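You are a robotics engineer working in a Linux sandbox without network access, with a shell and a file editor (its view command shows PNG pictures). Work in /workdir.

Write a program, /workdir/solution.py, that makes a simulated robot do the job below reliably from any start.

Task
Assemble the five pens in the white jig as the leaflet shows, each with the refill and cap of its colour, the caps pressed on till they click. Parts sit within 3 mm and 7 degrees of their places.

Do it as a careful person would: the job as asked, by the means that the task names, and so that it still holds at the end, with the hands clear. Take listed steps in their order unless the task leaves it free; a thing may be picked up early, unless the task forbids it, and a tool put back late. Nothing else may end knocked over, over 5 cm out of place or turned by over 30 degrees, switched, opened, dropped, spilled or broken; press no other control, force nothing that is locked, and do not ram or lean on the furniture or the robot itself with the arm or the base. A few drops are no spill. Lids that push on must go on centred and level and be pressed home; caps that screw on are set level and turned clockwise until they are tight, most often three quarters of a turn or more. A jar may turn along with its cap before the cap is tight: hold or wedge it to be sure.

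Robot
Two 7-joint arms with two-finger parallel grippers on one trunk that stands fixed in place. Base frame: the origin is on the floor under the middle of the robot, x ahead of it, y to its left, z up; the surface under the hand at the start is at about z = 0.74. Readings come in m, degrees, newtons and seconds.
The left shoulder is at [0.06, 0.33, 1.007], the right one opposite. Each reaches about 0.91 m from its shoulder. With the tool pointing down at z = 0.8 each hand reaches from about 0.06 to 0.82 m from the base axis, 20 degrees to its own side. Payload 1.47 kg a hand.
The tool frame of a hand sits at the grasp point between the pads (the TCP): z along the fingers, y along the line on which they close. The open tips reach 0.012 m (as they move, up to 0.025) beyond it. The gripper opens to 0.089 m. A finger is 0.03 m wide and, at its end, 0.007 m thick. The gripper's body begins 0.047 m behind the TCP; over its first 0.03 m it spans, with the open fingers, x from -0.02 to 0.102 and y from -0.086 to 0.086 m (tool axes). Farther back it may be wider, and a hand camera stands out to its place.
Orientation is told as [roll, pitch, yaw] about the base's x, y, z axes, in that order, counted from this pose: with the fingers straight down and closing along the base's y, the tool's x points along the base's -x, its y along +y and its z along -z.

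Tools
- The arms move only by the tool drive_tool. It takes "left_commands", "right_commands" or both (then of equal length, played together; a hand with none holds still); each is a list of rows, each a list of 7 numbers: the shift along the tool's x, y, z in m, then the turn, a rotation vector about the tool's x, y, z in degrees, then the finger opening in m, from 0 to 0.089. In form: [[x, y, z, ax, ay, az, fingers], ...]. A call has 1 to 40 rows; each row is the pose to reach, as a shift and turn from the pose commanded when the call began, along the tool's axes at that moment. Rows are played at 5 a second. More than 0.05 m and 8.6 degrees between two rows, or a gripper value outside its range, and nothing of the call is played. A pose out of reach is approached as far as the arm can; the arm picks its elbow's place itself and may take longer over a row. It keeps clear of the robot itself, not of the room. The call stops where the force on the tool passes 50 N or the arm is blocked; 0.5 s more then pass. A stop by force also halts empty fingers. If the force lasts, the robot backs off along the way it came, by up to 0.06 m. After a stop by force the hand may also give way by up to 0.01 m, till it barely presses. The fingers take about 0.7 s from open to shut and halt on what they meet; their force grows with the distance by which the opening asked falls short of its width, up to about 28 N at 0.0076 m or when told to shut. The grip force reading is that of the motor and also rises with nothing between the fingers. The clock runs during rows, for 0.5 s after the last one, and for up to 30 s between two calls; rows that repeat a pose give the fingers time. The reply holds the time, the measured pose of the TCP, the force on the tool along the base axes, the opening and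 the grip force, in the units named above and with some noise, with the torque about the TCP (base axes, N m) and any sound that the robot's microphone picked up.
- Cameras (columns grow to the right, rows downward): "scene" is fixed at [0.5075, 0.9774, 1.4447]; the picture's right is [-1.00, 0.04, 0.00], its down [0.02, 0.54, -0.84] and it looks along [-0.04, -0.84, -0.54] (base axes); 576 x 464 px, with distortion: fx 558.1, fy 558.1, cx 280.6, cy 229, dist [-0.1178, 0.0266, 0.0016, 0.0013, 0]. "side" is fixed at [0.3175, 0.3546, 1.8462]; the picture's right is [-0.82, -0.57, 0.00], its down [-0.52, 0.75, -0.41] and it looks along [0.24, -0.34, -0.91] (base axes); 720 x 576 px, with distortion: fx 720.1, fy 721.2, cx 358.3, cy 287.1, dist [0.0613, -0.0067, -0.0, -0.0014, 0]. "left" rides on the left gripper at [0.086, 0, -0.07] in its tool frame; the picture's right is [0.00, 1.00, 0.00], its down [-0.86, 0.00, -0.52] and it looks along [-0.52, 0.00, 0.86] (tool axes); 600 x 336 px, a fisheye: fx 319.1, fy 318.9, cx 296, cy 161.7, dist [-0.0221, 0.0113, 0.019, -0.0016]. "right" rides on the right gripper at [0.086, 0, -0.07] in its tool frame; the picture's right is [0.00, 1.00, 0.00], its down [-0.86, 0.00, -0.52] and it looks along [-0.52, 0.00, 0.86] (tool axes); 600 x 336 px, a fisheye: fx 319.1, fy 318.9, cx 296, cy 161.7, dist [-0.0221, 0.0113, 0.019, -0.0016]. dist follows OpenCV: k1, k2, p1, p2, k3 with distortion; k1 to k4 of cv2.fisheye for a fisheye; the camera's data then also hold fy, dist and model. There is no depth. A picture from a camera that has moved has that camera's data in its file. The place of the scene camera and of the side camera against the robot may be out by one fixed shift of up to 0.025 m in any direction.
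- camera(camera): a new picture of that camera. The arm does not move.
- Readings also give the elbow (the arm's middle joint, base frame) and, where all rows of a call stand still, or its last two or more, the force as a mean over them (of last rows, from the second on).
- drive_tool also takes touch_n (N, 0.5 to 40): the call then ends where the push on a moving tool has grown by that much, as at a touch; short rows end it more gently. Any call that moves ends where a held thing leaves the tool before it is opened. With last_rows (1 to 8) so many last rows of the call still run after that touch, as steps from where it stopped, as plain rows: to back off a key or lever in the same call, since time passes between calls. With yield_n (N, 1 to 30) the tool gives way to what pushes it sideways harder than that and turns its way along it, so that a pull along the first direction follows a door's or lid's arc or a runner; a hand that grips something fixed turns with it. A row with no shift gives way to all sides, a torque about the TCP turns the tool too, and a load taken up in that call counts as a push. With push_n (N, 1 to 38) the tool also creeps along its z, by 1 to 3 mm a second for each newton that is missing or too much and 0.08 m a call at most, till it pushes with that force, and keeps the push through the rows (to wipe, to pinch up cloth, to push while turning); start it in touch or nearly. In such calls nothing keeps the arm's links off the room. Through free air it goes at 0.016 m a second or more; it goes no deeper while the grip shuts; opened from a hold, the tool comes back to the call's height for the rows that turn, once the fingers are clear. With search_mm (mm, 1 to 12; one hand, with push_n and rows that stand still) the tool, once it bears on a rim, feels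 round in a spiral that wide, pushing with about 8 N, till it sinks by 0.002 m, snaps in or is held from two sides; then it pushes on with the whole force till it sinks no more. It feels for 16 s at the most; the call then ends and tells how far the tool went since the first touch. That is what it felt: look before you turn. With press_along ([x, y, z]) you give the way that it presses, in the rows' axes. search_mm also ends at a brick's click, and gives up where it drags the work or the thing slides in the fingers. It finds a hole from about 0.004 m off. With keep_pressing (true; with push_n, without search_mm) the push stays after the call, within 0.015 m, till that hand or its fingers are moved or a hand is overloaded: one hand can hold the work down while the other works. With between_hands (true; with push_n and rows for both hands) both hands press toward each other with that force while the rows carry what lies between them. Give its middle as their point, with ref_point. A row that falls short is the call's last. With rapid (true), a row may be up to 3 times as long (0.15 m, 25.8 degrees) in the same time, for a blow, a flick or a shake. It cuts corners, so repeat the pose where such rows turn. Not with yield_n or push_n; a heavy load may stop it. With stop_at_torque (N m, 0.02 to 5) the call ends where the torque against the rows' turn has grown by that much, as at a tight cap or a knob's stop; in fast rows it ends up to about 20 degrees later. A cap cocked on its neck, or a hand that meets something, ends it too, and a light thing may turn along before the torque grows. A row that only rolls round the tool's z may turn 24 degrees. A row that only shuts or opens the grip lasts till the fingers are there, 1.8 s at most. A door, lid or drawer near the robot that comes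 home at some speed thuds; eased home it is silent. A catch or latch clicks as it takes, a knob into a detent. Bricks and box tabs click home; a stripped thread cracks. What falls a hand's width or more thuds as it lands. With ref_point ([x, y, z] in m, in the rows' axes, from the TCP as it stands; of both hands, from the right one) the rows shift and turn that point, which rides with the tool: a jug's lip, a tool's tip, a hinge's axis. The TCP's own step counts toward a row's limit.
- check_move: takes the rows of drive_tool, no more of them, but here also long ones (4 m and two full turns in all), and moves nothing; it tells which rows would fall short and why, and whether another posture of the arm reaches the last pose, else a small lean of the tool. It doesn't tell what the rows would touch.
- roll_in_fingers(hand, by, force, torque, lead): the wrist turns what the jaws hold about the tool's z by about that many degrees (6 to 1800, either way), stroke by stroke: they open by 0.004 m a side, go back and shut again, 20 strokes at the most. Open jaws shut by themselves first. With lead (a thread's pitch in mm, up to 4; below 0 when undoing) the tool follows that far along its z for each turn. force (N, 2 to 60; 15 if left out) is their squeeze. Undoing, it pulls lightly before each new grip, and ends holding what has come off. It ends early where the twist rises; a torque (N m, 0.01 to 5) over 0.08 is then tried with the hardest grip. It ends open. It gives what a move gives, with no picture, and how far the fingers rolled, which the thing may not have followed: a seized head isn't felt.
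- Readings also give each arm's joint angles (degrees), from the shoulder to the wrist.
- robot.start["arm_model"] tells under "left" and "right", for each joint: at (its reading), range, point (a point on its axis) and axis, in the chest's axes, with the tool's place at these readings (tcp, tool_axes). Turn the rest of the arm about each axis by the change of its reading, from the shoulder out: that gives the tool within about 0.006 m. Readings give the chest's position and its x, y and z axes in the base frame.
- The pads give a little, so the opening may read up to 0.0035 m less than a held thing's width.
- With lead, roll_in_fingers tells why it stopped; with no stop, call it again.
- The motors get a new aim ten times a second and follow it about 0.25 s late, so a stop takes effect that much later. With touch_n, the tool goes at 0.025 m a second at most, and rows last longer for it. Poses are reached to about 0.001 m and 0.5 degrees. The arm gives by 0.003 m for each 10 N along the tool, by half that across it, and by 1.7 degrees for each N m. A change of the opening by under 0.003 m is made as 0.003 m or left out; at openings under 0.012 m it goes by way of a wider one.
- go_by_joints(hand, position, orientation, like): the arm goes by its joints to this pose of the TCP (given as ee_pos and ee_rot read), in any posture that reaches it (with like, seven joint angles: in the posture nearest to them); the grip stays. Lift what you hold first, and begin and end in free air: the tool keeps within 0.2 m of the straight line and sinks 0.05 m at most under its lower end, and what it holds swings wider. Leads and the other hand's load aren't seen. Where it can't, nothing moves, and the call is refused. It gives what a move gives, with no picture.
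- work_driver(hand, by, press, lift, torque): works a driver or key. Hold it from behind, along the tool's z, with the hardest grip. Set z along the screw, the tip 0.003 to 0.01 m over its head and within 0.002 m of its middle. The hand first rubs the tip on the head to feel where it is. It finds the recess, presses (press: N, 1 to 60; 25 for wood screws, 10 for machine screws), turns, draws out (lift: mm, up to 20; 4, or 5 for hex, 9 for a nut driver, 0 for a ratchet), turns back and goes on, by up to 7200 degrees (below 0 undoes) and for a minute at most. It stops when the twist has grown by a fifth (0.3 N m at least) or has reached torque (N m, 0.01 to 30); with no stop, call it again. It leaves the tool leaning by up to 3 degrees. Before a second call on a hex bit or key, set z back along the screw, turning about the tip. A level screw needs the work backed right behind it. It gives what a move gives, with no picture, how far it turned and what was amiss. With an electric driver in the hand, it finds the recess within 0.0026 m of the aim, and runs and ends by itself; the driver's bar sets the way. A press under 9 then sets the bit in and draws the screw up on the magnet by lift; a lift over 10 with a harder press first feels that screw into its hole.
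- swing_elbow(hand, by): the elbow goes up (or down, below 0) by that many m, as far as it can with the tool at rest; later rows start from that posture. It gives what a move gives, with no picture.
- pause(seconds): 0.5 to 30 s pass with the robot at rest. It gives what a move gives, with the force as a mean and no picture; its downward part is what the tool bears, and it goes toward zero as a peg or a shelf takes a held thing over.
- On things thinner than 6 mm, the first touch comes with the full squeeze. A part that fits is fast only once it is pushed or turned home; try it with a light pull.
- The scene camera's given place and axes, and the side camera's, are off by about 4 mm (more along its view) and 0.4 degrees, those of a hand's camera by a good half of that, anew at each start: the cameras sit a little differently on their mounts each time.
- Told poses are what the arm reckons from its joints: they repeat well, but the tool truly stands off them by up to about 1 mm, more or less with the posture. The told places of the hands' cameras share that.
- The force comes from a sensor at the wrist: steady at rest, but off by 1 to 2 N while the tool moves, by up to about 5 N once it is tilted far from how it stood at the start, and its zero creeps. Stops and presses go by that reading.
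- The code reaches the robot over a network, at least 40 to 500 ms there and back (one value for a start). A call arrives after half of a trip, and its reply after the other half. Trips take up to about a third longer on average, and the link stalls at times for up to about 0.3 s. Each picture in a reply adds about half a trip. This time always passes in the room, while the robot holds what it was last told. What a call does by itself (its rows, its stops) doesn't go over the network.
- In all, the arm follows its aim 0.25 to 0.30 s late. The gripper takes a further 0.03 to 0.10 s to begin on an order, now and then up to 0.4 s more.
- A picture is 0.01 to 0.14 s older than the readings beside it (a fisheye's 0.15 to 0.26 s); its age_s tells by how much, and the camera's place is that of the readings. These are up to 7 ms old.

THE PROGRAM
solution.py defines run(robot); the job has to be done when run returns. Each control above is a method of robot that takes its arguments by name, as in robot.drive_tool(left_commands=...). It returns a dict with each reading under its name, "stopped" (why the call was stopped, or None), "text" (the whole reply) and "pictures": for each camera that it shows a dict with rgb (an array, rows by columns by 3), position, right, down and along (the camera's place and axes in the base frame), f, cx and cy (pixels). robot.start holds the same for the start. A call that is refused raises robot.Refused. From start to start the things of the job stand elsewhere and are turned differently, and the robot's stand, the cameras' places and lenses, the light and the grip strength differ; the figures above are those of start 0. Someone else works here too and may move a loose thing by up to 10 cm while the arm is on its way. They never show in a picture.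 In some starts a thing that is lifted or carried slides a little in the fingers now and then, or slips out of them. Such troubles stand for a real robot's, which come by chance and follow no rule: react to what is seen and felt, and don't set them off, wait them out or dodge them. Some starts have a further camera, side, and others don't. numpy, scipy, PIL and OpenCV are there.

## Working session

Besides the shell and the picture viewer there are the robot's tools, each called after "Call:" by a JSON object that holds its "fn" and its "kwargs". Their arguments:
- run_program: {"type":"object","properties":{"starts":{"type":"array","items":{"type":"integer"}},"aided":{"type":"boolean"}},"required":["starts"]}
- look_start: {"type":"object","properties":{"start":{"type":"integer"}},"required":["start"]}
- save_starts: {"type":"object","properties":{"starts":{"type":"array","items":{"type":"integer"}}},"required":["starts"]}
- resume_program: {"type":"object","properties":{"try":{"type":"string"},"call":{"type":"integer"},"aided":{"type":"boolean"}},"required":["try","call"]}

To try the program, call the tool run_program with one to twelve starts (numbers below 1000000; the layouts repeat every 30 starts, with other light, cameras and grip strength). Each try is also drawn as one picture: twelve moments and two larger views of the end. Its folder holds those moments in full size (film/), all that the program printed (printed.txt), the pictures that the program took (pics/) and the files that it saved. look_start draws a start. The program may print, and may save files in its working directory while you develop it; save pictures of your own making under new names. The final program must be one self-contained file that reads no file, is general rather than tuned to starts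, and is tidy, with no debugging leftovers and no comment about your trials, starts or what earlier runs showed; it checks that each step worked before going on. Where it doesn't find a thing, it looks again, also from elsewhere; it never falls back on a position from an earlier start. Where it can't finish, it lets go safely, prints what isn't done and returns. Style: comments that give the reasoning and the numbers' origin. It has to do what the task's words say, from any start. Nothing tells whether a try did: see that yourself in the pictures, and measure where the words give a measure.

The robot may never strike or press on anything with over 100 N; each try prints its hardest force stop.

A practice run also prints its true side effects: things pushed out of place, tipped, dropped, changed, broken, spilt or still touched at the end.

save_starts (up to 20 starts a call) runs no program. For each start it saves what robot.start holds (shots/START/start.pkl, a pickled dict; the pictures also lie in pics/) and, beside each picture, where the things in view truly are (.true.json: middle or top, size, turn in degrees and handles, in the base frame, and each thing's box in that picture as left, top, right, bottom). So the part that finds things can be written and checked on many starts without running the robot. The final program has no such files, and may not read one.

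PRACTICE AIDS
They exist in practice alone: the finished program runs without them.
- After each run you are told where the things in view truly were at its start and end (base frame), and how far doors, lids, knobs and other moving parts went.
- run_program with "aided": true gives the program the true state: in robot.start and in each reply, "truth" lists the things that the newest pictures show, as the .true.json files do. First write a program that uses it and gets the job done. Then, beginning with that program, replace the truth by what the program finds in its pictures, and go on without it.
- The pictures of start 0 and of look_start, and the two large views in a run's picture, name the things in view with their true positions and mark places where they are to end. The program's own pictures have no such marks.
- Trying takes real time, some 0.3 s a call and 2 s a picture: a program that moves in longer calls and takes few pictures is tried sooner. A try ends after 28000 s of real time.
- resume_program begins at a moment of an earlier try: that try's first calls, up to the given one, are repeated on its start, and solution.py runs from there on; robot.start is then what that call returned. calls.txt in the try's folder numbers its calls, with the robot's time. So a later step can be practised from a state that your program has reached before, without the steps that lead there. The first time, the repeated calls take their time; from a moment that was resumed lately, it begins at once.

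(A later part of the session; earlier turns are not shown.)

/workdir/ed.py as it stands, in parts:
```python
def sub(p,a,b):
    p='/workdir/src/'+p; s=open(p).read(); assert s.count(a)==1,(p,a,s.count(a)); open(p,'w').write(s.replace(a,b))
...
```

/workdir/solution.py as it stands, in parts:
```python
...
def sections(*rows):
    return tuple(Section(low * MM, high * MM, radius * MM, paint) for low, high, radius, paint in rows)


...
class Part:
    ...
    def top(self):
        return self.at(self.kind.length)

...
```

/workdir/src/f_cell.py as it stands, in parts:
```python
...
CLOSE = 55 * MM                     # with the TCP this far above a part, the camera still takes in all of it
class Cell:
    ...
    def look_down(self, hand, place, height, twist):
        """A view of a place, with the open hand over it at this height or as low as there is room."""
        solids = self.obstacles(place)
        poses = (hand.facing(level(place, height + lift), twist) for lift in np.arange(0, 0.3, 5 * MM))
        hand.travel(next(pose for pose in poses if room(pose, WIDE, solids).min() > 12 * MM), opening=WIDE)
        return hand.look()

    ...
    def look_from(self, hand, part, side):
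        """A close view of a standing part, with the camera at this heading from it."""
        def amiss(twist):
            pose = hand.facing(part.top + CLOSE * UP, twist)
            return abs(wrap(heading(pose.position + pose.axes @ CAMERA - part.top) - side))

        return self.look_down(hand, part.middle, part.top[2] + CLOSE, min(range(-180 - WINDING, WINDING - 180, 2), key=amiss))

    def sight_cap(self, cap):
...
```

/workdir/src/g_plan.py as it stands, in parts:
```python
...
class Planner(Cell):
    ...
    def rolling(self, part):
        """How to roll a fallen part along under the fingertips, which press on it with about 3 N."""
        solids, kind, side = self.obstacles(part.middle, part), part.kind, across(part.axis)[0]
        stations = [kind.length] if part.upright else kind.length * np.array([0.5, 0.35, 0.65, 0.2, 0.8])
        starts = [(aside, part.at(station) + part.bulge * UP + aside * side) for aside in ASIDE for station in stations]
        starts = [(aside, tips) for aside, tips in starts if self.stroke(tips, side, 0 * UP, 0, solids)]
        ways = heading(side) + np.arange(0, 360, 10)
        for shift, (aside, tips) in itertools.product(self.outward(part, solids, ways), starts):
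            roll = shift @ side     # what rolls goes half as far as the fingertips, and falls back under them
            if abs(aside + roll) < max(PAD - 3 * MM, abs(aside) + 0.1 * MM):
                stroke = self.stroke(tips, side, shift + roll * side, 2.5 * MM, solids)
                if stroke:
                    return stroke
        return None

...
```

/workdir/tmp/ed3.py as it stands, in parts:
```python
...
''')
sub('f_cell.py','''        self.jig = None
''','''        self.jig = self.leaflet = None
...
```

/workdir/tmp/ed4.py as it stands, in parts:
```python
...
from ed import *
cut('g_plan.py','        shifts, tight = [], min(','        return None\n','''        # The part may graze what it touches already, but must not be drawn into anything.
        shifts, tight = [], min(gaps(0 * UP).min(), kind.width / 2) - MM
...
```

```bash
cd /workdir; cat src/h_work.py src/z_dev.py; cat exp/e4.py
```

```text
# ---------------------------------------------------------------- the work
TRIES = 16                          # picks and searches for one part


class Assembly(Planner):
    """The steps of the job."""

    def __init__(self, robot):
        super().__init__(robot)
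        self.hold = None            # of the part that a hand has at present

    # ---- picking

    def sight(self, view, part):
        """Measure a part that is about to be gripped."""
        modes = part.swaying(0.5 * MM, 1.5 * MM) if part.state == STORED else part.sliding(1.5 * MM)
        if part.locate([view], modes, self.things()) < SEEN:
            raise Trouble(f"{part} is not where it was")

    def grasp(self, part, plan):
        """Shut the fingers on a part as planned."""
        if plan.hand is None:
            raise Trouble(f"no hand can get at {part}")
        hand, kind = self.use(plan.hand), part.kind
        pose = plan.hold.taking(part, plan.take)
        above = pose.position[2] + max(part.foot[2], part.top[2]) + (15 if part.upright else 30) * MM - lowest(pose)
        hand.travel(pose.at_height(above), opening=kind.width + plan.gap)
        view = hand.look()
        if part.state == STORED:
            part.rack.follow([view], self.things(without=part.rack))
        self.sight(view, part)
        # If the rack was moved, a neighbour may stand in the part's place.
        if np.sum(view.lookup(view.likeness(part.tint), part.face(view, self.things())) - 0.25) < 0:
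            raise Trouble(f"something else is in the place of {part}")
        pose, aim = plan.hold.taking(part, plan.take), part.at(plan.hold.station)
        hand.go(pose.at_height(above))
        hand.follow([pose], 5 * MM, touch_n=4)
        if hand.position[2] > pose.position[2] + max(2.5 * MM, part.bulge * 2 / 3):     # too high to hold it
            raise Trouble(f"the fingers met something above {part}")
        # Things may have been moved meanwhile, so the fingers shut only on what is seen between them.
        if part.upright:
            self.sight(hand.look(), part)
        if np.linalg.norm(part.at(plan.hold.station) - aim) > 3 * MM:
            raise Trouble(f"{part} has moved")
        hand.grip(0)
        # A cap's clip adds 3 mm where a pad meets it.
        if not -2 * MM < hand.opening - kind.width < (4.5 if kind is CAP else 2) * MM:
            hand.grip(kind.width + plan.gap)
            raise Trouble(f"the fingers missed {part}")
        flat = [1, 0, 1]            # the pads centre it
        self.hold = Hold(flat * (hand.axes.T @ (part.foot - hand.position)), unit(flat * (hand.axes.T @ part.axis)),
                         plan.hold.station)

    def shove(self, part, stroke):
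        """Feel down with the shut fingertips, and draw them along at that height."""
        hand, first, last, sink = stroke
        self.use(hand).travel(first.at(first.position + HOVER * UP), opening=0)
        hand.follow([first.at(first.position - 4 * MM * UP)], 2 * MM, touch_n=3)
        if hand.position[2] > first.position[2] + 5 * MM:
            raise Trouble(f"the fingers met something near {part}")
        height = hand.position[2] - sink
        hand.follow([first.at_height(height), last.at_height(height)], 5 * MM, touch_n=10)
        part.vain.append(part.middle)
        part.foot, part.state, part.misses = hand.position, LOST, part.misses + 1

    def put_down(self, hand):
        """Lay what the hand holds on free table, as flat as may be, with its foot away from the robot."""
        part, hold = hand.held, self.hold
        solids = solids_of(self.things()).values()
        place = max((self.jig.at(x, y, TABLE) for x in (OPEN_TABLE, -0.2) for y in (0, 0.04, -0.04, 0.08, -0.08)),
                    key=lambda place: min(0.1, *(solid.distance(place[None])[0] for solid in solids)))
        if part.kind in (RING, CAP) and abs(hold.lean) < STEEP:         # these can stand
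            pitch, yaw = -hold.lean, 0
        else:
            lying = 90 if hold.lean > -SLANT / 2 else -90
            pitch, yaw = np.clip(lying - hold.lean, -SLANT, SLANT), self.jig.yaw + 90 + lying
        pose = Pose(place, pitch, hand.bearing(place) - 180 + wrap(yaw - hand.bearing(place) + 180))
        laid = part.placed(pose.axes @ hold.foot, pose.axes @ hold.axis)        # counted from the TCP
        below = min(min(laid.foot[2], laid.top[2]) - laid.bulge, lowest(pose.at_height(0)))
        pose = pose.at(level(place - laid.middle, TABLE - below))
        hand.travel(pose.at(pose.position + HOVER * UP), OVERHEAD)
        hand.follow([pose.at(pose.position - MM * UP)], 3 * MM, touch_n=3)
        hand.grip(part.kind.width + GAP)
        part.foot, part.state = place, LOST

    # ---- setting

    def sight_held(self, hand, view, doubt):
        """Measure how the part lies in the fingers now.

        One camera cannot tell every motion from every other. But a part slides
        downward, by its weight, and a bump turns it about where it is gripped.
        """
        part, hold = hand.held, self.hold
        part.foot, part.axis = hand.position + hand.axes @ hold.foot, hand.axes @ hold.axis
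        side, length = hand.axes[:, 1], part.kind.length
        ahead = np.cross(side, part.axis)
        swing = np.radians(4 if doubt else 1) * ahead
        aside = (0.8 if doubt else 0.4) * MM * side
        modes = [(6 * MM * UP, 6 * MM * UP), (-hold.station * swing, (length - hold.station) * swing),
                 (0.5 * MM * ahead, 0.5 * MM * ahead), (aside, aside), (0.005 * length * side, 0 * UP)]
        if part.locate([view], modes, ()) < SEEN:
            raise Trouble(f"{part} is not seen in the fingers")
        self.hold = hold._replace(foot=hand.axes.T @ (part.foot - hand.position), axis=hand.axes.T @ part.axis)

    def way_in(self, part, hole):
        """The way of the part's foot, from above what it has to pass down to where it is let go."""
        kind = part.kind
        if kind is BARREL:
            return [level(hole, JIG_TOP + 10 * MM), level(hole, kind.freed)]
        neck = self.in_pen(BARREL, part.pen).top
        if kind is REFILL:
            return [neck + 10 * MM * UP, level(neck, kind.freed)]
        # Ring and cap first catch the leaning refill's top, then draw it to the barrel's axis.
        catch = level(0.8 * self.in_pen(REFILL, part.pen).top + 0.2 * neck, REFILL_TOP)
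        return [catch + 10 * MM * UP, catch - 6 * MM * UP, neck + 8 * MM * UP, level(neck, kind.freed)]

    def lower(self, hand, yaw, stray):
        """Carry the held part to its pen and lower it into its place. Returns the hole's middle."""
        part = hand.held
        kind, hole = part.kind, self.jig.hole(part.pen)
        # The way leads in front of the jig, not over the pens.
        start, end = ((point - self.jig.middle) @ turn(self.jig.yaw)[:, 1] for point in (hand.position, hole))
        via = [self.hold.carrying(self.jig.at(-0.1, y, self.skyline()), yaw)
               for y in (np.clip(start, -0.12, 0.12), end)]
        hover = self.hold.carrying(level(hole, kind.entry + HOVER), yaw)
        hand.travel(hover, via[0].position[2], via)
        for attempt in range(7):
            view = hand.look()
            self.sight_held(hand, view, stray or attempt > 0)
            hole, _ = self.sight_pen(view, part.pen, [part])
            # After two misses the aim itself is in doubt, so the tries go round it.
            aside = turn(100 * attempt)[:, 0] * (0.4 * attempt * MM if attempt > 1 else 0)
            poses = [self.hold.carrying(foot + aside, yaw) for foot in self.way_in(part, hole)]
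            hand.go(poses[0])
            hand.follow(poses[1:], 3 * MM, touch_n=4)
            if (hand.position + hand.axes @ self.hold.foot)[2] < kind.caught:
                return hole
            hand.rise(poses[0].position[2], 10 * MM)
            hand.go(self.hold.carrying(level(hole, kind.entry + HOVER), yaw))
        raise Trouble(f"{part} does not go into its place")

    def press(self, hand, pose, limit):
        """Push down in steps of about 2 N till the click or this force; then take the load off.

        Each step also takes back how far the arm has given way to the side.
        """
        def step(down):
            hand.drive([hand.row(pose.at_height(hand.position[2] - down))] * 2)

        zero, start, clicks = hand.load, hand.position[2], self.link.clicks
        for _ in range(25):
            step(2 * MM)
            if self.link.clicks > clicks or hand.load - zero > limit or start - hand.position[2] > 8 * MM:
                break
        for _ in range(6):
            if hand.load - zero < 2:
                break
            step(-min(0.6 * (hand.load - zero), 6) * MM)

    def set_held(self, hand, yaw, stray):
        """Put the held part in its place, press a cap on if the hold is firm enough, and let go."""
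        part, clicks = hand.held, self.link.clicks
        kind = part.kind
        hole = self.lower(hand, yaw, stray)
        upright = self.hold.carrying(hole, yaw)
        if kind is CAP and self.hold.lean < STEEP and self.link.clicks == clicks:
            self.press(hand, upright, 30)
        if kind in (RING, CAP):     # these leave the pen as they were led
            hand.follow([upright.at_height(hand.position[2])])
        hand.grip(kind.width + GAP)
        part.foot, part.axis, part.state = level(hole, kind.seated), UP, LOST
        hand.rise(max(part.top[2], kind.entry, hand.position[2] - FINGERTIP) + 15 * MM + FINGERTIP)
        self.confirm(hand, part)

    def confirm(self, hand, part):
        """Look whether the part and those below it sit in their places."""
        view_point = level(self.seat(part), max(part.top[2], part.kind.entry) + 15 * MM)
        if abs(hand.pose.pitch) > STEEP or np.linalg.norm(hand.position - view_point) > 2 * FINGERTIP:
            hand.travel(self.over(hand, view_point), opening=part.kind.width + GAP)
        part.state, part.clip = SET, self.jig.yaw
        view = hand.look()
        if not (self.sight_lean([view], part) if part.kind is CAP else self.sight_pen(view, part.pen)[1]):
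            raise Trouble(f"{part} is not seen in its place")

    def push(self, part, limit):
        """Press on the top of a standing part with the shut fingertips."""
        hand, clicks = self.nearest(part.top), self.link.clicks
        pose = self.over(hand, part.top)
        hand.travel(pose.at(pose.position + 12 * MM * UP), opening=0)
        hand.follow([pose.at(pose.position - 4 * MM * UP)], 2 * MM, touch_n=3)
        if self.link.clicks == clicks:
            self.press(hand, pose, limit)
        hand.rise(pose.position[2] + 15 * MM, 10 * MM)

    def twist(self, cap):
        """Take a finished pen by its cap, stand it upright and turn its clip the right way."""
        plan = self.plan(cap)
        self.grasp(cap, plan)
        foot, hand = level(cap.at(PIVOT - cap.foot[2]), cap.foot[2]), plan.hand
        try:
            hand.follow([self.hold.carrying(foot, yaw) for yaw in np.linspace(plan.take, plan.put, 5)], touch_n=20)
        finally:
            hand.grip(CAP.width + GAP)
        cap.foot, cap.axis, cap.clip = foot, UP, cap.clip + hand.yaw - plan.take

    # ---- one part, and all of them

    def advance(self, part):
        """Do what brings the part nearer to its seat from where it is."""
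        kind, seat = part.kind, self.seat(part)
        if part.state == LOOSE and part.upright and np.linalg.norm((part.top - seat)[:2]) < 10 * MM:
            if abs(part.foot[2] - kind.seated) < 3.5 * MM:              # it fell into its place
                return self.confirm(self.nearest(seat), part)
            if kind is REFILL and part.foot[2] < kind.caught and part.misses < 3:       # it hangs in the barrel
                self.push(part, 4)
                part.state = LOST
                return None
        stray, plan = part.state == LOOSE, self.plan(part)
        if stray and plan.cost > 60:            # more than laying it down anew, plus a pad within 2 mm of something
            # Where one way has not freed the part, the other gets its turn.
            for way in (self.pushing, self.rolling)[::1 if part.misses % 2 else -1]:
                stroke = way(part)
                if stroke:
                    return self.shove(part, stroke)
        self.grasp(part, plan)
        plan.hand.held, part.state = part, HELD
        return self.put_down(plan.hand) if plan.put is None else self.set_held(plan.hand, plan.put, stray)

    def let_go(self):
        """Put down what a hand still holds."""
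        for hand in self.hands:
            if hand.held:
                try:
                    self.put_down(hand)
                except Trouble as trouble:
                    print(f"Letting go: {trouble}.")
                    hand.grip(hand.opening + GAP)

    def install(self, part):
        """Bring a part to its seat from wherever it is or falls. Returns whether that worked."""
        clicks = self.link.clicks
        for _ in range(TRIES):
            try:
                if part.state == LOST and not self.seek(part):
                    print(f"Searched everywhere for {part}.")
                    return False
                self.advance(part)
                if part.state == SET and part.kind is CAP and self.link.clicks == clicks:
                    self.push(part, 28)
                    if self.link.clicks == clicks:
                        raise Trouble(f"{part} did not click")
                if part.state == SET:
                    return True
            except Trouble as trouble:
                print(f"Trying again: {trouble}.")
                part.vain += [part.middle] * (part.state == LOOSE)
                self.let_go()
                part.state, part.misses = LOST, part.misses + 1
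        return False

    def true_up(self, cap):
        """A pen can spin and lean in its hole. Bring its cap well within the allowed 7 degrees and 3 mm."""
        for share in np.linspace(0.5, 0.8, TRIES):      # the rest is left for the error of measurement
            try:
                self.sight_cap(cap)
                aside = np.linalg.norm((cap.middle - self.seat(cap))[:2])
                if abs(wrap(cap.clip - self.jig.yaw)) < 7 * share and aside < 3 * MM * share:
                    return True
                self.twist(cap)
            except Trouble as trouble:
                print(f"Trying again: {trouble}.")
                cap.misses += 1
        return False

    def work(self):
        """Do the job, kind by kind as the leaflet shows. Returns what is not done."""
        for hand in self.hands:
            hand.park()
        for hand in self.racks:
            self.survey(hand)
        undone = {}
        for kind in KINDS:
            for part in self.parts:
                if part.kind is kind and part.pen not in undone and not self.install(part):
                    undone[part.pen] = f"{part} is not in its place"
        for pen in range(PENS):
            if pen not in undone and not self.true_up(self.in_pen(CAP, pen)):
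                undone[pen] = f"pen {pen + 1} does not stand true"
        return list(undone.values())


def run(robot):
    job = Assembly(robot)
    try:
        undone = job.work()
    except Trouble as trouble:
        undone = [str(trouble)]
    for hand in job.hands:
        try:
            hand.park()
        except Trouble as trouble:
            undone.append(f"the {hand.name} hand is not parked, as {trouble}")
    print("Not done: " + "; ".join(undone) + "." if undone else "All five pens are assembled.")




# ======== development hooks (not part of the final program)
import pickle, time, traceback, functools
np.set_printoptions(suppress=True,linewidth=250)
_N=[0]; _CELL=[None]; _TRUTH=[None]
def _f(v):
    if isinstance(v,Hold): return f"Hold(foot {np.round(v.foot*1000,1)} lean {v.lean:.1f} side {np.degrees(v.axis[1]):.1f} st {v.station*1000:.0f})"
    if isinstance(v,Hand): return v.name
    if isinstance(v,Pose): return f'Pose({v.position.round(4)} p{v.pitch:.0f} y{v.yaw:.0f})'
    if isinstance(v,Part): return f"{v}[{v.state} mid {v.middle.round(4)} ax {v.axis.round(2)}]"
    if isinstance(v,tuple): return '('+', '.join(_f(a) for a in v)+')'
    if isinstance(v,np.ndarray): return str(v.round(4)).replace('\n','')
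    if isinstance(v,View): return 'view'
    if isinstance(v,float): return '%.4g'%v
    return str(v)
_LOG=open('log.txt','w')
_print=print
def _log(*a): _print('%6.1f'%_CELL[0].link.reading['time_s'],*a,file=_LOG,flush=True)
_init=Cell.__init__
def _i(self,robot): _init(self,robot); _CELL[0]=self
Cell.__init__=_i
def _picture(self,camera):
    r=self.robot.camera(camera=camera); _TRUTH[0]=r.get('truth'); self.last=r['pictures'][camera]; return self.last
Link.picture=_picture
_lk=Hand.look
def _look(self):
    view=_lk(self); _N[0]+=1; c=_CELL[0]; view.n=_N[0]
    pickle.dump(dict(picture=self.link.last,position=self.position,axes=self.axes,opening=self.opening,mount=self.mount,gain=self.gain,offset=self.offset,truth=_TRUTH[0],hand=self.name,
        leaflet=c.leaflet,jig=c.jig and (*c.jig.middle[:2],c.jig.yaw),racks=[(r.found,r.pose) for r in c.racks.values()],
        parts=[(p.state,p.pen,p.foot,p.axis,p.tint,p.misses) for p in c.parts],hold=getattr(c,'hold',None) and tuple(c.hold)),open('v%03d.pkl'%_N[0],'wb'))
    _log('   look',_N[0],self.name,_f(self.position),self.read('ee_rot'))
    return view
Hand.look=_look
_call=Link.call
def _c(self,control,**a):
    try: s=_call(self,control,**a)
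    except Trouble: _log('   REFUSED',control,a); raise
    r=self.reading; n=a.get('hand') or ('left' if 'left_commands' in a else 'right'); g={k:v for k,v in a.items() if 'commands' not in k and control=='drive_tool'}
    _log('   drive' if s or g or r.get('heard') or abs(r[n+'_contact_force'][2])>3 else '     .',control[:2],len(a.get(n+'_commands',())),g,r[n+'_ee_pos'],r[n+'_ee_rot'],'F',r[n+'_contact_force'],'op',r[n+'_opening'],'J',np.round(r[n+'_joint angles']).astype(int),(s or '')[:70],r.get('heard') or '')
    return s
Link.call=_c
def _true(p,r=0.015):
    e=''
    for th in _TRUTH[0] or []:
        if p.kind.name in th['name'] and 'centre' in th and np.linalg.norm(np.array(th['centre'])-p.middle)<r:
            e=f"true-est {np.round((np.array(th['centre'])-p.middle)*1000,1)} tilt {th['tilt']} yaw {th.get('yaw')}"
    return e
_loc=Part.locate
def _l(self,views,modes,things,**k):
    f,t=self.foot,self.top; s=_loc(self,views,modes,things,**k)
    if 'least' not in k: _log('   locate',self,'%.2f'%s,'dfoot',np.round((self.foot-f)*1000,1),'dtop',np.round((self.top-t)*1000,1),'tilt %.1f'%np.degrees(np.arccos(self.axis[2])),_true(self))
    return s
Part.locate=_l
def _wrap(cls,name,after=None):
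    f=getattr(cls,name)
    def g(self,*a,**k):
        t=time.process_time(); r=f(self,*a,**k); _log(name,*[str(x) for x in a if isinstance(x,Part)],'->',_f(r),after(self,*a) if after else '','(%.1fs)'%(time.process_time()-t)); return r
    setattr(cls,name,g)
_wrap(Planner,'plan')
_wrap(Planner,'rolling'); _wrap(Planner,'pushing')
_wrap(Cell,'sight_cap',lambda s,p:'CLIP %.1f off %s'%(wrap(p.clip-s.jig.yaw),np.round(p.axis[:2]*(p.middle[2]-PIVOT)*1000,1))+_true(p))
for n in ('grasp','sight_held'): _wrap(Assembly,n,lambda s,*a:_f(s.hold))
for n in ('set_held','put_down','press','push','install','twist','true_up','shove'): _wrap(Assembly,n)
_wrap(Cell,'seek',lambda s,p:_f(p)+_true(p,0.03))
_wrap(Cell,'calibrate',lambda s,h,*a:(_f(h.mount),_f(h.offset),_f(s.jig.middle),_f(s.jig.yaw),_f(h.gain),_f(s.leaflet)))
_wrap(Cell,'read_colours',lambda s,r,*a:[int(p.pen) for p in r.parts])
_wrap(Rack,'find',lambda s,*a:_f(s.pose)); _wrap(Rack,'follow',lambda s,*a:_f(s.pose))
_ti=Trouble.__init__
def _t(self,*a): _ti(self,*a); _log('TROUBLE',*a); _log(_CELL[0].link.reading['text'][:1500] if 'reach' in a[0] else '')
Trouble.__init__=_t
def print(*a,**k): _log("PRINT",*a); (a[0].startswith(("Trying","Letting")) or _print(*a,"[v%d]"%_N[0]))
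_fs=find_strays
def find_strays(part,views,things,around,likely,least):
    t=time.process_time(); r=_fs(part,views,things,around,likely,least); _log('strays',views[0].n,[_f(p) for p in r],'(%.1fs)'%(time.process_time()-t)); return r
# forced drops: DROPS = {kind name: how many}
_DROP={}
def _arm(cell,counts):
    rng=np.random.default_rng(int(abs(cell.link.reading['left_ee_pos'][0])*1e4)+counts.get('seed',0))
    for kind in KINDS:
        for k in rng.permutation(5)[:counts.get(kind.name,0)]: _DROP[kind.name,int(k)]=rng.uniform(0.05,1)
_dr=Hand.drive
def _d(self,rows,**g):
    p=self.held; key=p and (p.kind.name,p.slot)
    if key in _DROP and not g and np.linalg.norm(rows[-1][:2])>0.06:
        k=int(_DROP.pop(key)*(len(rows)-3)); R=[[*map(float,r),0.0 if i<k else 0.032] for i,r in enumerate(rows)]
        self.link.call('drive_tool',**{self.name+'_commands':R}); _log('FORCED DROP',p,k,len(rows)); rows=[[0]*6]
    return _dr(self,rows,**g)
Hand.drive=_d
DROPS={}
_wk=Assembly.work
def _w(self): _arm(self,DROPS); return _wk(self)
Assembly.work=_w

_run=run
def run(robot):
    try: _run(robot)
    except Exception:
        t=traceback.format_exc(); _log(t); _print('CRASH',t[-500:])
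DROPS.update(barrel=1,refill=1,ring=1,cap=1,seed=1)
```

```bash
cd /workdir; python3 - <<'E'
from ed import *
sub('g_plan.py','''        stations = [kind.length] if part.upright else kind.length * np.array([0.5, 0.35, 0.65, 0.2, 0.8])
''','''        # Only the thickest section gives a hold. Its middle comes first, and other places after misses.
        shares = np.roll([0.5, 0.3, 0.7, 0.1, 0.9], -(part.misses // 3))
        stations = [kind.length] if part.upright else np.interp(shares, (0, 1), kind.sections[0][:2])
''')
sub('f_cell.py','''        return self.look_down(hand, part.middle, part.top[2] + CLOSE, min(range(-180 - WINDING, WINDING - 180, 2), key=amiss))
''','''        twist = min(range(-180 - WINDING, WINDING - 180, 2), key=amiss)
        return self.look_down(hand, part.middle, part.top[2] + CLOSE, twist)
''')
E
awk 'length>120{print FILENAME": "FNR}' src/[a-y]_*.py; ./exp.sh e4; python3 -m pyflakes solution.py | head; cp -r src src_v2c
```

```text
python3.13: No module named pyflakes
```

Call:
{"fn": "run_program", "kwargs": {"starts": [48,18,26,30,31,32,33,34], "aided": true}}

```text
start 48: the program ran to its end; ended at 1747 s after 803 calls; force stops 0; side effects: none; picture: runs/026_start48/film.png
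truly, at the start (base frame, m): pen barrel middle [0.496, 0.281, 0.789], turned -97.0 degrees; pen refill middle [0.41, 0.238, 0.795], turned -97.0 degrees; centre ring middle [0.483, -0.113, 0.768], turned -118.0 degrees; pen barrel middle [0.376, 0.296, 0.789], turned -97.0 degrees; pen refill middle [0.529, 0.223, 0.795], turned -97.0 degrees; centre ring middle [0.519, -0.131, 0.768], turned -118.0 degrees; pen barrel middle [0.535, 0.276, 0.789], turned -97.0 degrees; pen refill middle [0.449, 0.233, 0.795], turned -97.0 degrees; centre ring middle [0.554, -0.15, 0.768], turned -118.0 degrees; pen barrel middle [0.416, 0.291, 0.789], turned -97.0 degrees; pen refill middle [0.37, 0.243, 0.795], turned -97.0 degrees; centre ring middle [0.59, -0.169, 0.768], turned -118.0 degrees; pen barrel middle [0.456, 0.286, 0.789], turned -97.0 degrees; pen refill middle [0.49, 0.228, 0.795], turned -97.0 degrees; centre ring middle [0.625, -0.188, 0.768], turned -118.0 degrees; pen cap middle [0.531, -0.197, 0.784], turned -118.0 degrees
truly, at the end (base frame, m): pen barrel middle [0.538, 0.11, 0.789], turned -96.0 degrees; pen refill middle [0.538, 0.11, 0.813], turned -96.0 degrees; centre ring middle [0.538, 0.11, 0.82], turned -84.0 degrees; pen barrel middle [0.538, 0.07, 0.789], turned 88.0 degrees; pen refill middle [0.538, 0.07, 0.813], turned 73.0 degrees; centre ring middle [0.539, 0.07, 0.82], turned 19.0 degrees; pen barrel middle [0.538, 0.03, 0.789], turned 82.0 degrees; pen refill middle [0.538, 0.029, 0.813], turned -69.0 degrees; centre ring middle [0.538, 0.03, 0.82], turned -173.0 degrees; pen barrel middle [0.538, -0.01, 0.789], turned -100.0 degrees; pen refill middle [0.538, -0.01, 0.813], turned -106.0 degrees; centre ring middle [0.538, -0.01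, 0.82], turned -159.0 degrees; pen barrel middle [0.538, -0.05, 0.789], turned -118.0 degrees; pen refill middle [0.538, -0.049, 0.813], turned -140.0 degrees; centre ring middle [0.538, -0.05, 0.82], turned -173.0 degrees; pen cap middle [0.54, 0.11, 0.855], turned -89.0 degrees
All five pens are assembled. [v223]

start 18: the program ran to its end; ended at 2279 s after 1049 calls; force stops 0; side effects: none; picture: runs/026_start18/film.png
truly, at the start (base frame, m): pen barrel middle [0.495, 0.281, 0.789], turned -97.0 degrees; pen refill middle [0.41, 0.239, 0.795], turned -97.0 degrees; centre ring middle [0.484, -0.112, 0.768], turned -118.0 degrees; pen barrel middle [0.376, 0.296, 0.789], turned -97.0 degrees; pen refill middle [0.529, 0.224, 0.795], turned -97.0 degrees; centre ring middle [0.519, -0.131, 0.768], turned -118.0 degrees; pen barrel middle [0.535, 0.276, 0.789], turned -97.0 degrees; pen refill middle [0.449, 0.234, 0.795], turned -97.0 degrees; centre ring middle [0.554, -0.15, 0.768], turned -118.0 degrees; pen barrel middle [0.416, 0.291, 0.789], turned -97.0 degrees; pen refill middle [0.37, 0.244, 0.795], turned -97.0 degrees; centre ring middle [0.59, -0.169, 0.768], turned -118.0 degrees; pen barrel middle [0.456, 0.286, 0.789], turned -97.0 degrees; pen refill middle [0.49, 0.228, 0.795], turned -97.0 degrees; centre ring middle [0.625, -0.187, 0.768], turned -118.0 degrees; pen cap middle [0.531, -0.197, 0.784], turned -118.0 degrees
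truly, at the end (base frame, m): pen barrel middle [0.538, 0.11, 0.789], turned -91.0 degrees; pen refill middle [0.537, 0.11, 0.813], turned -94.0 degrees; centre ring middle [0.538, 0.11, 0.82], turned -71.0 degrees; pen barrel middle [0.538, 0.071, 0.789], turned -57.0 degrees; pen refill middle [0.539, 0.07, 0.813], turned -126.0 degrees; centre ring middle [0.538, 0.07, 0.82], turned -174.0 degrees; pen barrel middle [0.538, 0.03, 0.789], turned -117.0 degrees; pen refill middle [0.538, 0.03, 0.813], turned -130.0 degrees; centre ring middle [0.538, 0.03, 0.82], turned 141.0 degrees; pen barrel middle [0.538, -0.01, 0.789], turned -130.0 degrees; pen refill middle [0.538, -0.01, 0.813], turned -136.0 degrees; centre ring middle [0.538, -0.01, 0.82], turned -165.0 degrees; pen barrel middle [0.538, -0.05, 0.789], turned -119.0 degrees; pen refill middle [0.539, -0.05, 0.813], turned 119.0 degrees; centre ring middle [0.538, -0.05, 0.82], turned -61.0 degrees; pen cap middle [0.539, 0.11, 0.855], turned -89.0 degrees
Not done: pen 4 does not stand true. [v263]

start 26: the program ran to its end; ended at 1748 s after 780 calls; force stops 0; side effects: none; picture: runs/026_start26/film.png
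truly, at the start (base frame, m): pen barrel middle [0.661, 0.147, 0.789], turned -97.0 degrees; pen refill middle [0.575, 0.104, 0.795], turned -97.0 degrees; centre ring middle [0.548, -0.282, 0.768], turned -62.0 degrees; pen barrel middle [0.542, 0.162, 0.789], turned -97.0 degrees; pen refill middle [0.694, 0.089, 0.795], turned -97.0 degrees; centre ring middle [0.584, -0.263, 0.768], turned -62.0 degrees; pen barrel middle [0.701, 0.142, 0.789], turned -97.0 degrees; pen refill middle [0.615, 0.099, 0.795], turned -97.0 degrees; centre ring middle [0.619, -0.244, 0.768], turned -62.0 degrees; pen barrel middle [0.582, 0.157, 0.789], turned -97.0 degrees; pen refill middle [0.535, 0.11, 0.795], turned -97.0 degrees; centre ring middle [0.654, -0.226, 0.768], turned -62.0 degrees; pen barrel middle [0.621, 0.152, 0.789], turned -97.0 degrees; pen refill middle [0.655, 0.094, 0.795], turned -97.0 degrees; centre ring middle [0.69, -0.207, 0.768], turned -62.0 degrees; pen cap middle [0.645, -0.29, 0.784], turned -62.0 degrees
truly, at the end (base frame, m): pen barrel middle [0.638, 0.01, 0.789], turned 92.0 degrees; pen refill middle [0.638, 0.011, 0.813], turned 114.0 degrees; centre ring middle [0.638, 0.01, 0.82], turned 105.0 degrees; pen barrel middle [0.638, -0.03, 0.789], turned -113.0 degrees; pen refill middle [0.638, -0.03, 0.813], turned -67.0 degrees; centre ring middle [0.638, -0.03, 0.82], turned -99.0 degrees; pen barrel middle [0.638, -0.069, 0.789], turned -115.0 degrees; pen refill middle [0.639, -0.07, 0.813], turned 134.0 degrees; centre ring middle [0.638, -0.069, 0.82], turned -102.0 degrees; pen barrel middle [0.638, -0.11, 0.789], turned -119.0 degrees; pen refill middle [0.639, -0.11, 0.813], turned -101.0 degrees; centre ring middle [0.639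, -0.11, 0.82], turned -101.0 degrees; pen barrel middle [0.638, -0.149, 0.789], turned 127.0 degrees; pen refill middle [0.638, -0.15, 0.813], turned -115.0 degrees; centre ring middle [0.638, -0.15, 0.82], turned 47.0 degrees; pen cap middle [0.64, 0.011, 0.855], turned -89.0 degrees
All five pens are assembled. [v186]

start 30: the program ran to its end; ended at 1352 s after 710 calls; force stops 0; side effects: none; picture: runs/026_start30/film.png
truly, at the start (base frame, m): pen barrel middle [0.666, 0.277, 0.789], turned -78.0 degrees; pen refill middle [0.599, 0.208, 0.795], turned -78.0 degrees; centre ring middle [0.508, -0.201, 0.768], turned -92.0 degrees; pen barrel middle [0.548, 0.251, 0.789], turned -78.0 degrees; pen refill middle [0.717, 0.234, 0.795], turned -78.0 degrees; centre ring middle [0.548, -0.202, 0.768], turned -92.0 degrees; pen barrel middle [0.705, 0.286, 0.789], turned -78.0 degrees; pen refill middle [0.638, 0.217, 0.795], turned -78.0 degrees; centre ring middle [0.588, -0.203, 0.768], turned -92.0 degrees; pen barrel middle [0.587, 0.26, 0.789], turned -78.0 degrees; pen refill middle [0.56, 0.2, 0.795], turned -78.0 degrees; centre ring middle [0.628, -0.205, 0.768], turned -92.0 degrees; pen barrel middle [0.627, 0.269, 0.789], turned -78.0 degrees; pen refill middle [0.678, 0.226, 0.795], turned -78.0 degrees; centre ring middle [0.668, -0.206, 0.768], turned -92.0 degrees; pen cap middle [0.588, -0.255, 0.784], turned -92.0 degrees
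truly, at the end (base frame, m): pen barrel middle [0.638, 0.06, 0.789], turned -90.0 degrees; pen refill middle [0.638, 0.06, 0.813], turned -90.0 degrees; centre ring middle [0.638, 0.061, 0.82], turned -92.0 degrees; pen barrel middle [0.638, 0.02, 0.789], turned -63.0 degrees; pen refill middle [0.638, 0.02, 0.813], turned -63.0 degrees; centre ring middle [0.638, 0.02, 0.82], turned -85.0 degrees; pen barrel middle [0.638, -0.019, 0.789], turned -94.0 degrees; pen refill middle [0.638, -0.02, 0.813], turned -84.0 degrees; centre ring middle [0.638, -0.019, 0.82], turned -100.0 degrees; pen barrel middle [0.638, -0.06, 0.789], turned -93.0 degrees; pen refill middle [0.637, -0.06, 0.813], turned -93.0 degrees; centre ring middle [0.637, -0.06, 0.82], turned -95.0 degrees; pen barrel middle [0.638, -0.1, 0.789], turned 31.0 degrees; pen refill middle [0.638, -0.099, 0.813], turned -93.0 degrees; centre ring middle [0.638, -0.1, 0.82], turned -53.0 degrees; pen cap middle [0.639, 0.06, 0.855], turned -90.0 degrees
All five pens are assembled. [v193]

start 31: the program ran to its end; ended at 1258 s after 638 calls; force stops 0; side effects: none; picture: runs/026_start31/film.png
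truly, at the start (base frame, m): pen barrel middle [0.633, 0.294, 0.789], turned -88.0 degrees; pen refill middle [0.555, 0.238, 0.795], turned -88.0 degrees; centre ring middle [0.567, -0.097, 0.768], turned -90.0 degrees; pen barrel middle [0.513, 0.29, 0.789], turned -88.0 degrees; pen refill middle [0.675, 0.242, 0.795], turned -88.0 degrees; centre ring middle [0.607, -0.097, 0.768], turned -90.0 degrees; pen barrel middle [0.673, 0.295, 0.789], turned -88.0 degrees; pen refill middle [0.595, 0.239, 0.795], turned -88.0 degrees; centre ring middle [0.647, -0.097, 0.768], turned -90.0 degrees; pen barrel middle [0.553, 0.291, 0.789], turned -88.0 degrees; pen refill middle [0.515, 0.237, 0.795], turned -88.0 degrees; centre ring middle [0.687, -0.097, 0.768], turned -90.0 degrees; pen barrel middle [0.593, 0.292, 0.789], turned -88.0 degrees; pen refill middle [0.636, 0.241, 0.795], turned -88.0 degrees; centre ring middle [0.727, -0.096, 0.768], turned -90.0 degrees; pen cap middle [0.649, -0.149, 0.784], turned -90.0 degrees
truly, at the end (base frame, m): pen barrel middle [0.638, 0.16, 0.789], turned -11.0 degrees; pen refill middle [0.639, 0.161, 0.813], turned -11.0 degrees; centre ring middle [0.638, 0.16, 0.82], turned -62.0 degrees; pen barrel middle [0.638, 0.12, 0.789], turned -107.0 degrees; pen refill middle [0.639, 0.12, 0.813], turned -106.0 degrees; centre ring middle [0.638, 0.12, 0.82], turned 26.0 degrees; pen barrel middle [0.638, 0.08, 0.789], turned -107.0 degrees; pen refill middle [0.639, 0.08, 0.813], turned -93.0 degrees; centre ring middle [0.638, 0.081, 0.82], turned 44.0 degrees; pen barrel middle [0.638, 0.04, 0.789], turned -110.0 degrees; pen refill middle [0.637, 0.04, 0.813], turned -98.0 degrees; centre ring middle [0.638, 0.039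, 0.82], turned -104.0 degrees; pen barrel middle [0.638, 0.0, 0.789], turned -165.0 degrees; pen refill middle [0.639, 0.001, 0.813], turned -167.0 degrees; centre ring middle [0.639, 0.001, 0.82], turned -155.0 degrees; pen cap middle [0.64, 0.161, 0.855], turned -89.0 degrees
All five pens are assembled. [v166]

start 32: the program ran to its end; ended at 1555 s after 691 calls; force stops 0; side effects: none; picture: runs/026_start32/film.png
truly, at the start (base frame, m): pen barrel middle [0.674, 0.245, 0.789], turned -106.0 degrees; pen refill middle [0.583, 0.216, 0.795], turned -106.0 degrees; centre ring middle [0.45, -0.045, 0.768], turned -126.0 degrees; pen barrel middle [0.559, 0.278, 0.789], turned -106.0 degrees; pen refill middle [0.699, 0.183, 0.795], turned -106.0 degrees; centre ring middle [0.483, -0.068, 0.768], turned -126.0 degrees; pen barrel middle [0.713, 0.234, 0.789], turned -106.0 degrees; pen refill middle [0.622, 0.205, 0.795], turned -106.0 degrees; centre ring middle [0.515, -0.092, 0.768], turned -126.0 degrees; pen barrel middle [0.597, 0.267, 0.789], turned -106.0 degrees; pen refill middle [0.545, 0.226, 0.795], turned -106.0 degrees; centre ring middle [0.547, -0.115, 0.768], turned -126.0 degrees; pen barrel middle [0.636, 0.256, 0.789], turned -106.0 degrees; pen refill middle [0.661, 0.194, 0.795], turned -106.0 degrees; centre ring middle [0.58, -0.139, 0.768], turned -126.0 degrees; pen cap middle [0.485, -0.135, 0.784], turned -126.0 degrees
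truly, at the end (base frame, m): pen barrel middle [0.588, 0.11, 0.789], turned -101.0 degrees; pen refill middle [0.583, 0.216, 0.795], turned -106.0 degrees; centre ring middle [0.45, -0.044, 0.768], turned -126.0 degrees; pen barrel middle [0.559, 0.278, 0.789], turned -106.0 degrees; pen refill middle [0.7, 0.185, 0.795], turned -106.0 degrees; centre ring middle [0.483, -0.068, 0.768], turned -126.0 degrees; pen barrel middle [0.588, 0.03, 0.789], turned -113.0 degrees; pen refill middle [0.589, 0.03, 0.813], turned -117.0 degrees; centre ring middle [0.588, 0.03, 0.82], turned 176.0 degrees; pen barrel middle [0.588, -0.01, 0.789], turned -113.0 degrees; pen refill middle [0.589, -0.01, 0.813], turned -11.0 degrees; centre ring middle [0.588, -0.01, 0.82], turned 174.0 degrees; pen barrel middle [0.588, -0.05, 0.789], turned -118.0 degrees; pen refill middle [0.588, -0.049, 0.813], turned -132.0 degrees; centre ring middle [0.587, -0.049, 0.82], turned 177.0 degrees; pen cap middle [0.486, -0.134, 0.784], turned -126.0 degrees
Searched everywhere for the barrel of pen 2. [v80]
Not done: the barrel of pen 2 is not in its place; the refill of pen 1 is not in its place. [v194]

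start 33: the program ran to its end; ended at 1145 s after 578 calls; force stops 0; side effects: none; picture: runs/026_start33/film.png
truly, at the start (base frame, m): pen barrel middle [0.563, 0.204, 0.789], turned -77.0 degrees; pen refill middle [0.498, 0.134, 0.795], turned -77.0 degrees; centre ring middle [0.412, -0.237, 0.768], turned -86.0 degrees; pen barrel middle [0.447, 0.177, 0.789], turned -77.0 degrees; pen refill middle [0.615, 0.162, 0.795], turned -77.0 degrees; centre ring middle [0.452, -0.234, 0.768], turned -86.0 degrees; pen barrel middle [0.602, 0.213, 0.789], turned -77.0 degrees; pen refill middle [0.537, 0.144, 0.795], turned -77.0 degrees; centre ring middle [0.492, -0.231, 0.768], turned -86.0 degrees; pen barrel middle [0.485, 0.186, 0.789], turned -77.0 degrees; pen refill middle [0.459, 0.125, 0.795], turned -77.0 degrees; centre ring middle [0.532, -0.228, 0.768], turned -86.0 degrees; pen barrel middle [0.524, 0.195, 0.789], turned -77.0 degrees; pen refill middle [0.576, 0.153, 0.795], turned -77.0 degrees; centre ring middle [0.571, -0.224, 0.768], turned -86.0 degrees; pen cap middle [0.497, -0.282, 0.784], turned -86.0 degrees
truly, at the end (base frame, m): pen barrel middle [0.588, 0.06, 0.789], turned -82.0 degrees; pen refill middle [0.588, 0.06, 0.813], turned -88.0 degrees; centre ring middle [0.588, 0.06, 0.82], turned -90.0 degrees; pen barrel middle [0.588, 0.02, 0.789], turned -93.0 degrees; pen refill middle [0.589, 0.02, 0.813], turned -93.0 degrees; centre ring middle [0.588, 0.02, 0.82], turned -110.0 degrees; pen barrel middle [0.588, -0.02, 0.789], turned -93.0 degrees; pen refill middle [0.588, -0.021, 0.813], turned -87.0 degrees; centre ring middle [0.588, -0.021, 0.82], turned -106.0 degrees; pen barrel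 middle [0.588, -0.06, 0.789], turned -101.0 degrees; pen refill middle [0.589, -0.061, 0.813], turned -96.0 degrees; centre ring middle [0.589, -0.06, 0.82], turned -105.0 degrees; pen barrel middle [0.588, -0.1, 0.789], turned -49.0 degrees; pen refill middle [0.589, -0.1, 0.813], turned -111.0 degrees; centre ring middle [0.588, -0.1, 0.82], turned -106.0 degrees; pen cap middle [0.59, 0.06, 0.855], turned -90.0 degrees
All five pens are assembled. [v152]

start 34: the program ran to its end; ended at 1353 s after 594 calls; force stops 0; side effects: none; picture: runs/026_start34/film.png
truly, at the start (base frame, m): pen barrel middle [0.655, 0.18, 0.789], turned -91.0 degrees; pen refill middle [0.574, 0.128, 0.795], turned -91.0 degrees; centre ring middle [0.526, -0.301, 0.768], turned -77.0 degrees; pen barrel middle [0.535, 0.181, 0.789], turned -91.0 degrees; pen refill middle [0.694, 0.126, 0.795], turned -91.0 degrees; centre ring middle [0.565, -0.292, 0.768], turned -77.0 degrees; pen barrel middle [0.695, 0.179, 0.789], turned -91.0 degrees; pen refill middle [0.614, 0.127, 0.795], turned -91.0 degrees; centre ring middle [0.604, -0.283, 0.768], turned -77.0 degrees; pen barrel middle [0.575, 0.181, 0.789], turned -91.0 degrees; pen refill middle [0.534, 0.128, 0.795], turned -91.0 degrees; centre ring middle [0.643, -0.274, 0.768], turned -77.0 degrees; pen barrel middle [0.615, 0.18, 0.789], turned -91.0 degrees; pen refill middle [0.655, 0.127, 0.795], turned -91.0 degrees; centre ring middle [0.682, -0.265, 0.768], turned -77.0 degrees; pen cap middle [0.617, -0.333, 0.784], turned -77.0 degrees
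truly, at the end (base frame, m): pen barrel middle [0.638, 0.01, 0.789], turned -108.0 degrees; pen refill middle [0.639, 0.01, 0.813], turned -92.0 degrees; centre ring middle [0.639, 0.01, 0.82], turned -98.0 degrees; pen barrel middle [0.638, -0.03, 0.789], turned -53.0 degrees; pen refill middle [0.638, -0.03, 0.813], turned -98.0 degrees; centre ring middle [0.638, -0.03, 0.82], turned -107.0 degrees; pen barrel middle [0.638, -0.07, 0.789], turned -149.0 degrees; pen refill middle [0.638, -0.07, 0.813], turned -17.0 degrees; centre ring middle [0.638, -0.07, 0.82], turned -138.0 degrees; pen barrel middle [0.638, -0.11, 0.789], turned -108.0 degrees; pen refill middle [0.639, -0.11, 0.813], turned -103.0 degrees; centre ring middle [0.638, -0.109, 0.82], turned -103.0 degrees; pen barrel middle [0.638, -0.15, 0.789], turned -116.0 degrees; pen refill middle [0.637, -0.15, 0.813], turned -112.0 degrees; centre ring middle [0.637, -0.15, 0.82], turned -140.0 degrees; pen cap middle [0.64, 0.01, 0.855], turned -92.0 degrees
All five pens are assembled. [v154]
```

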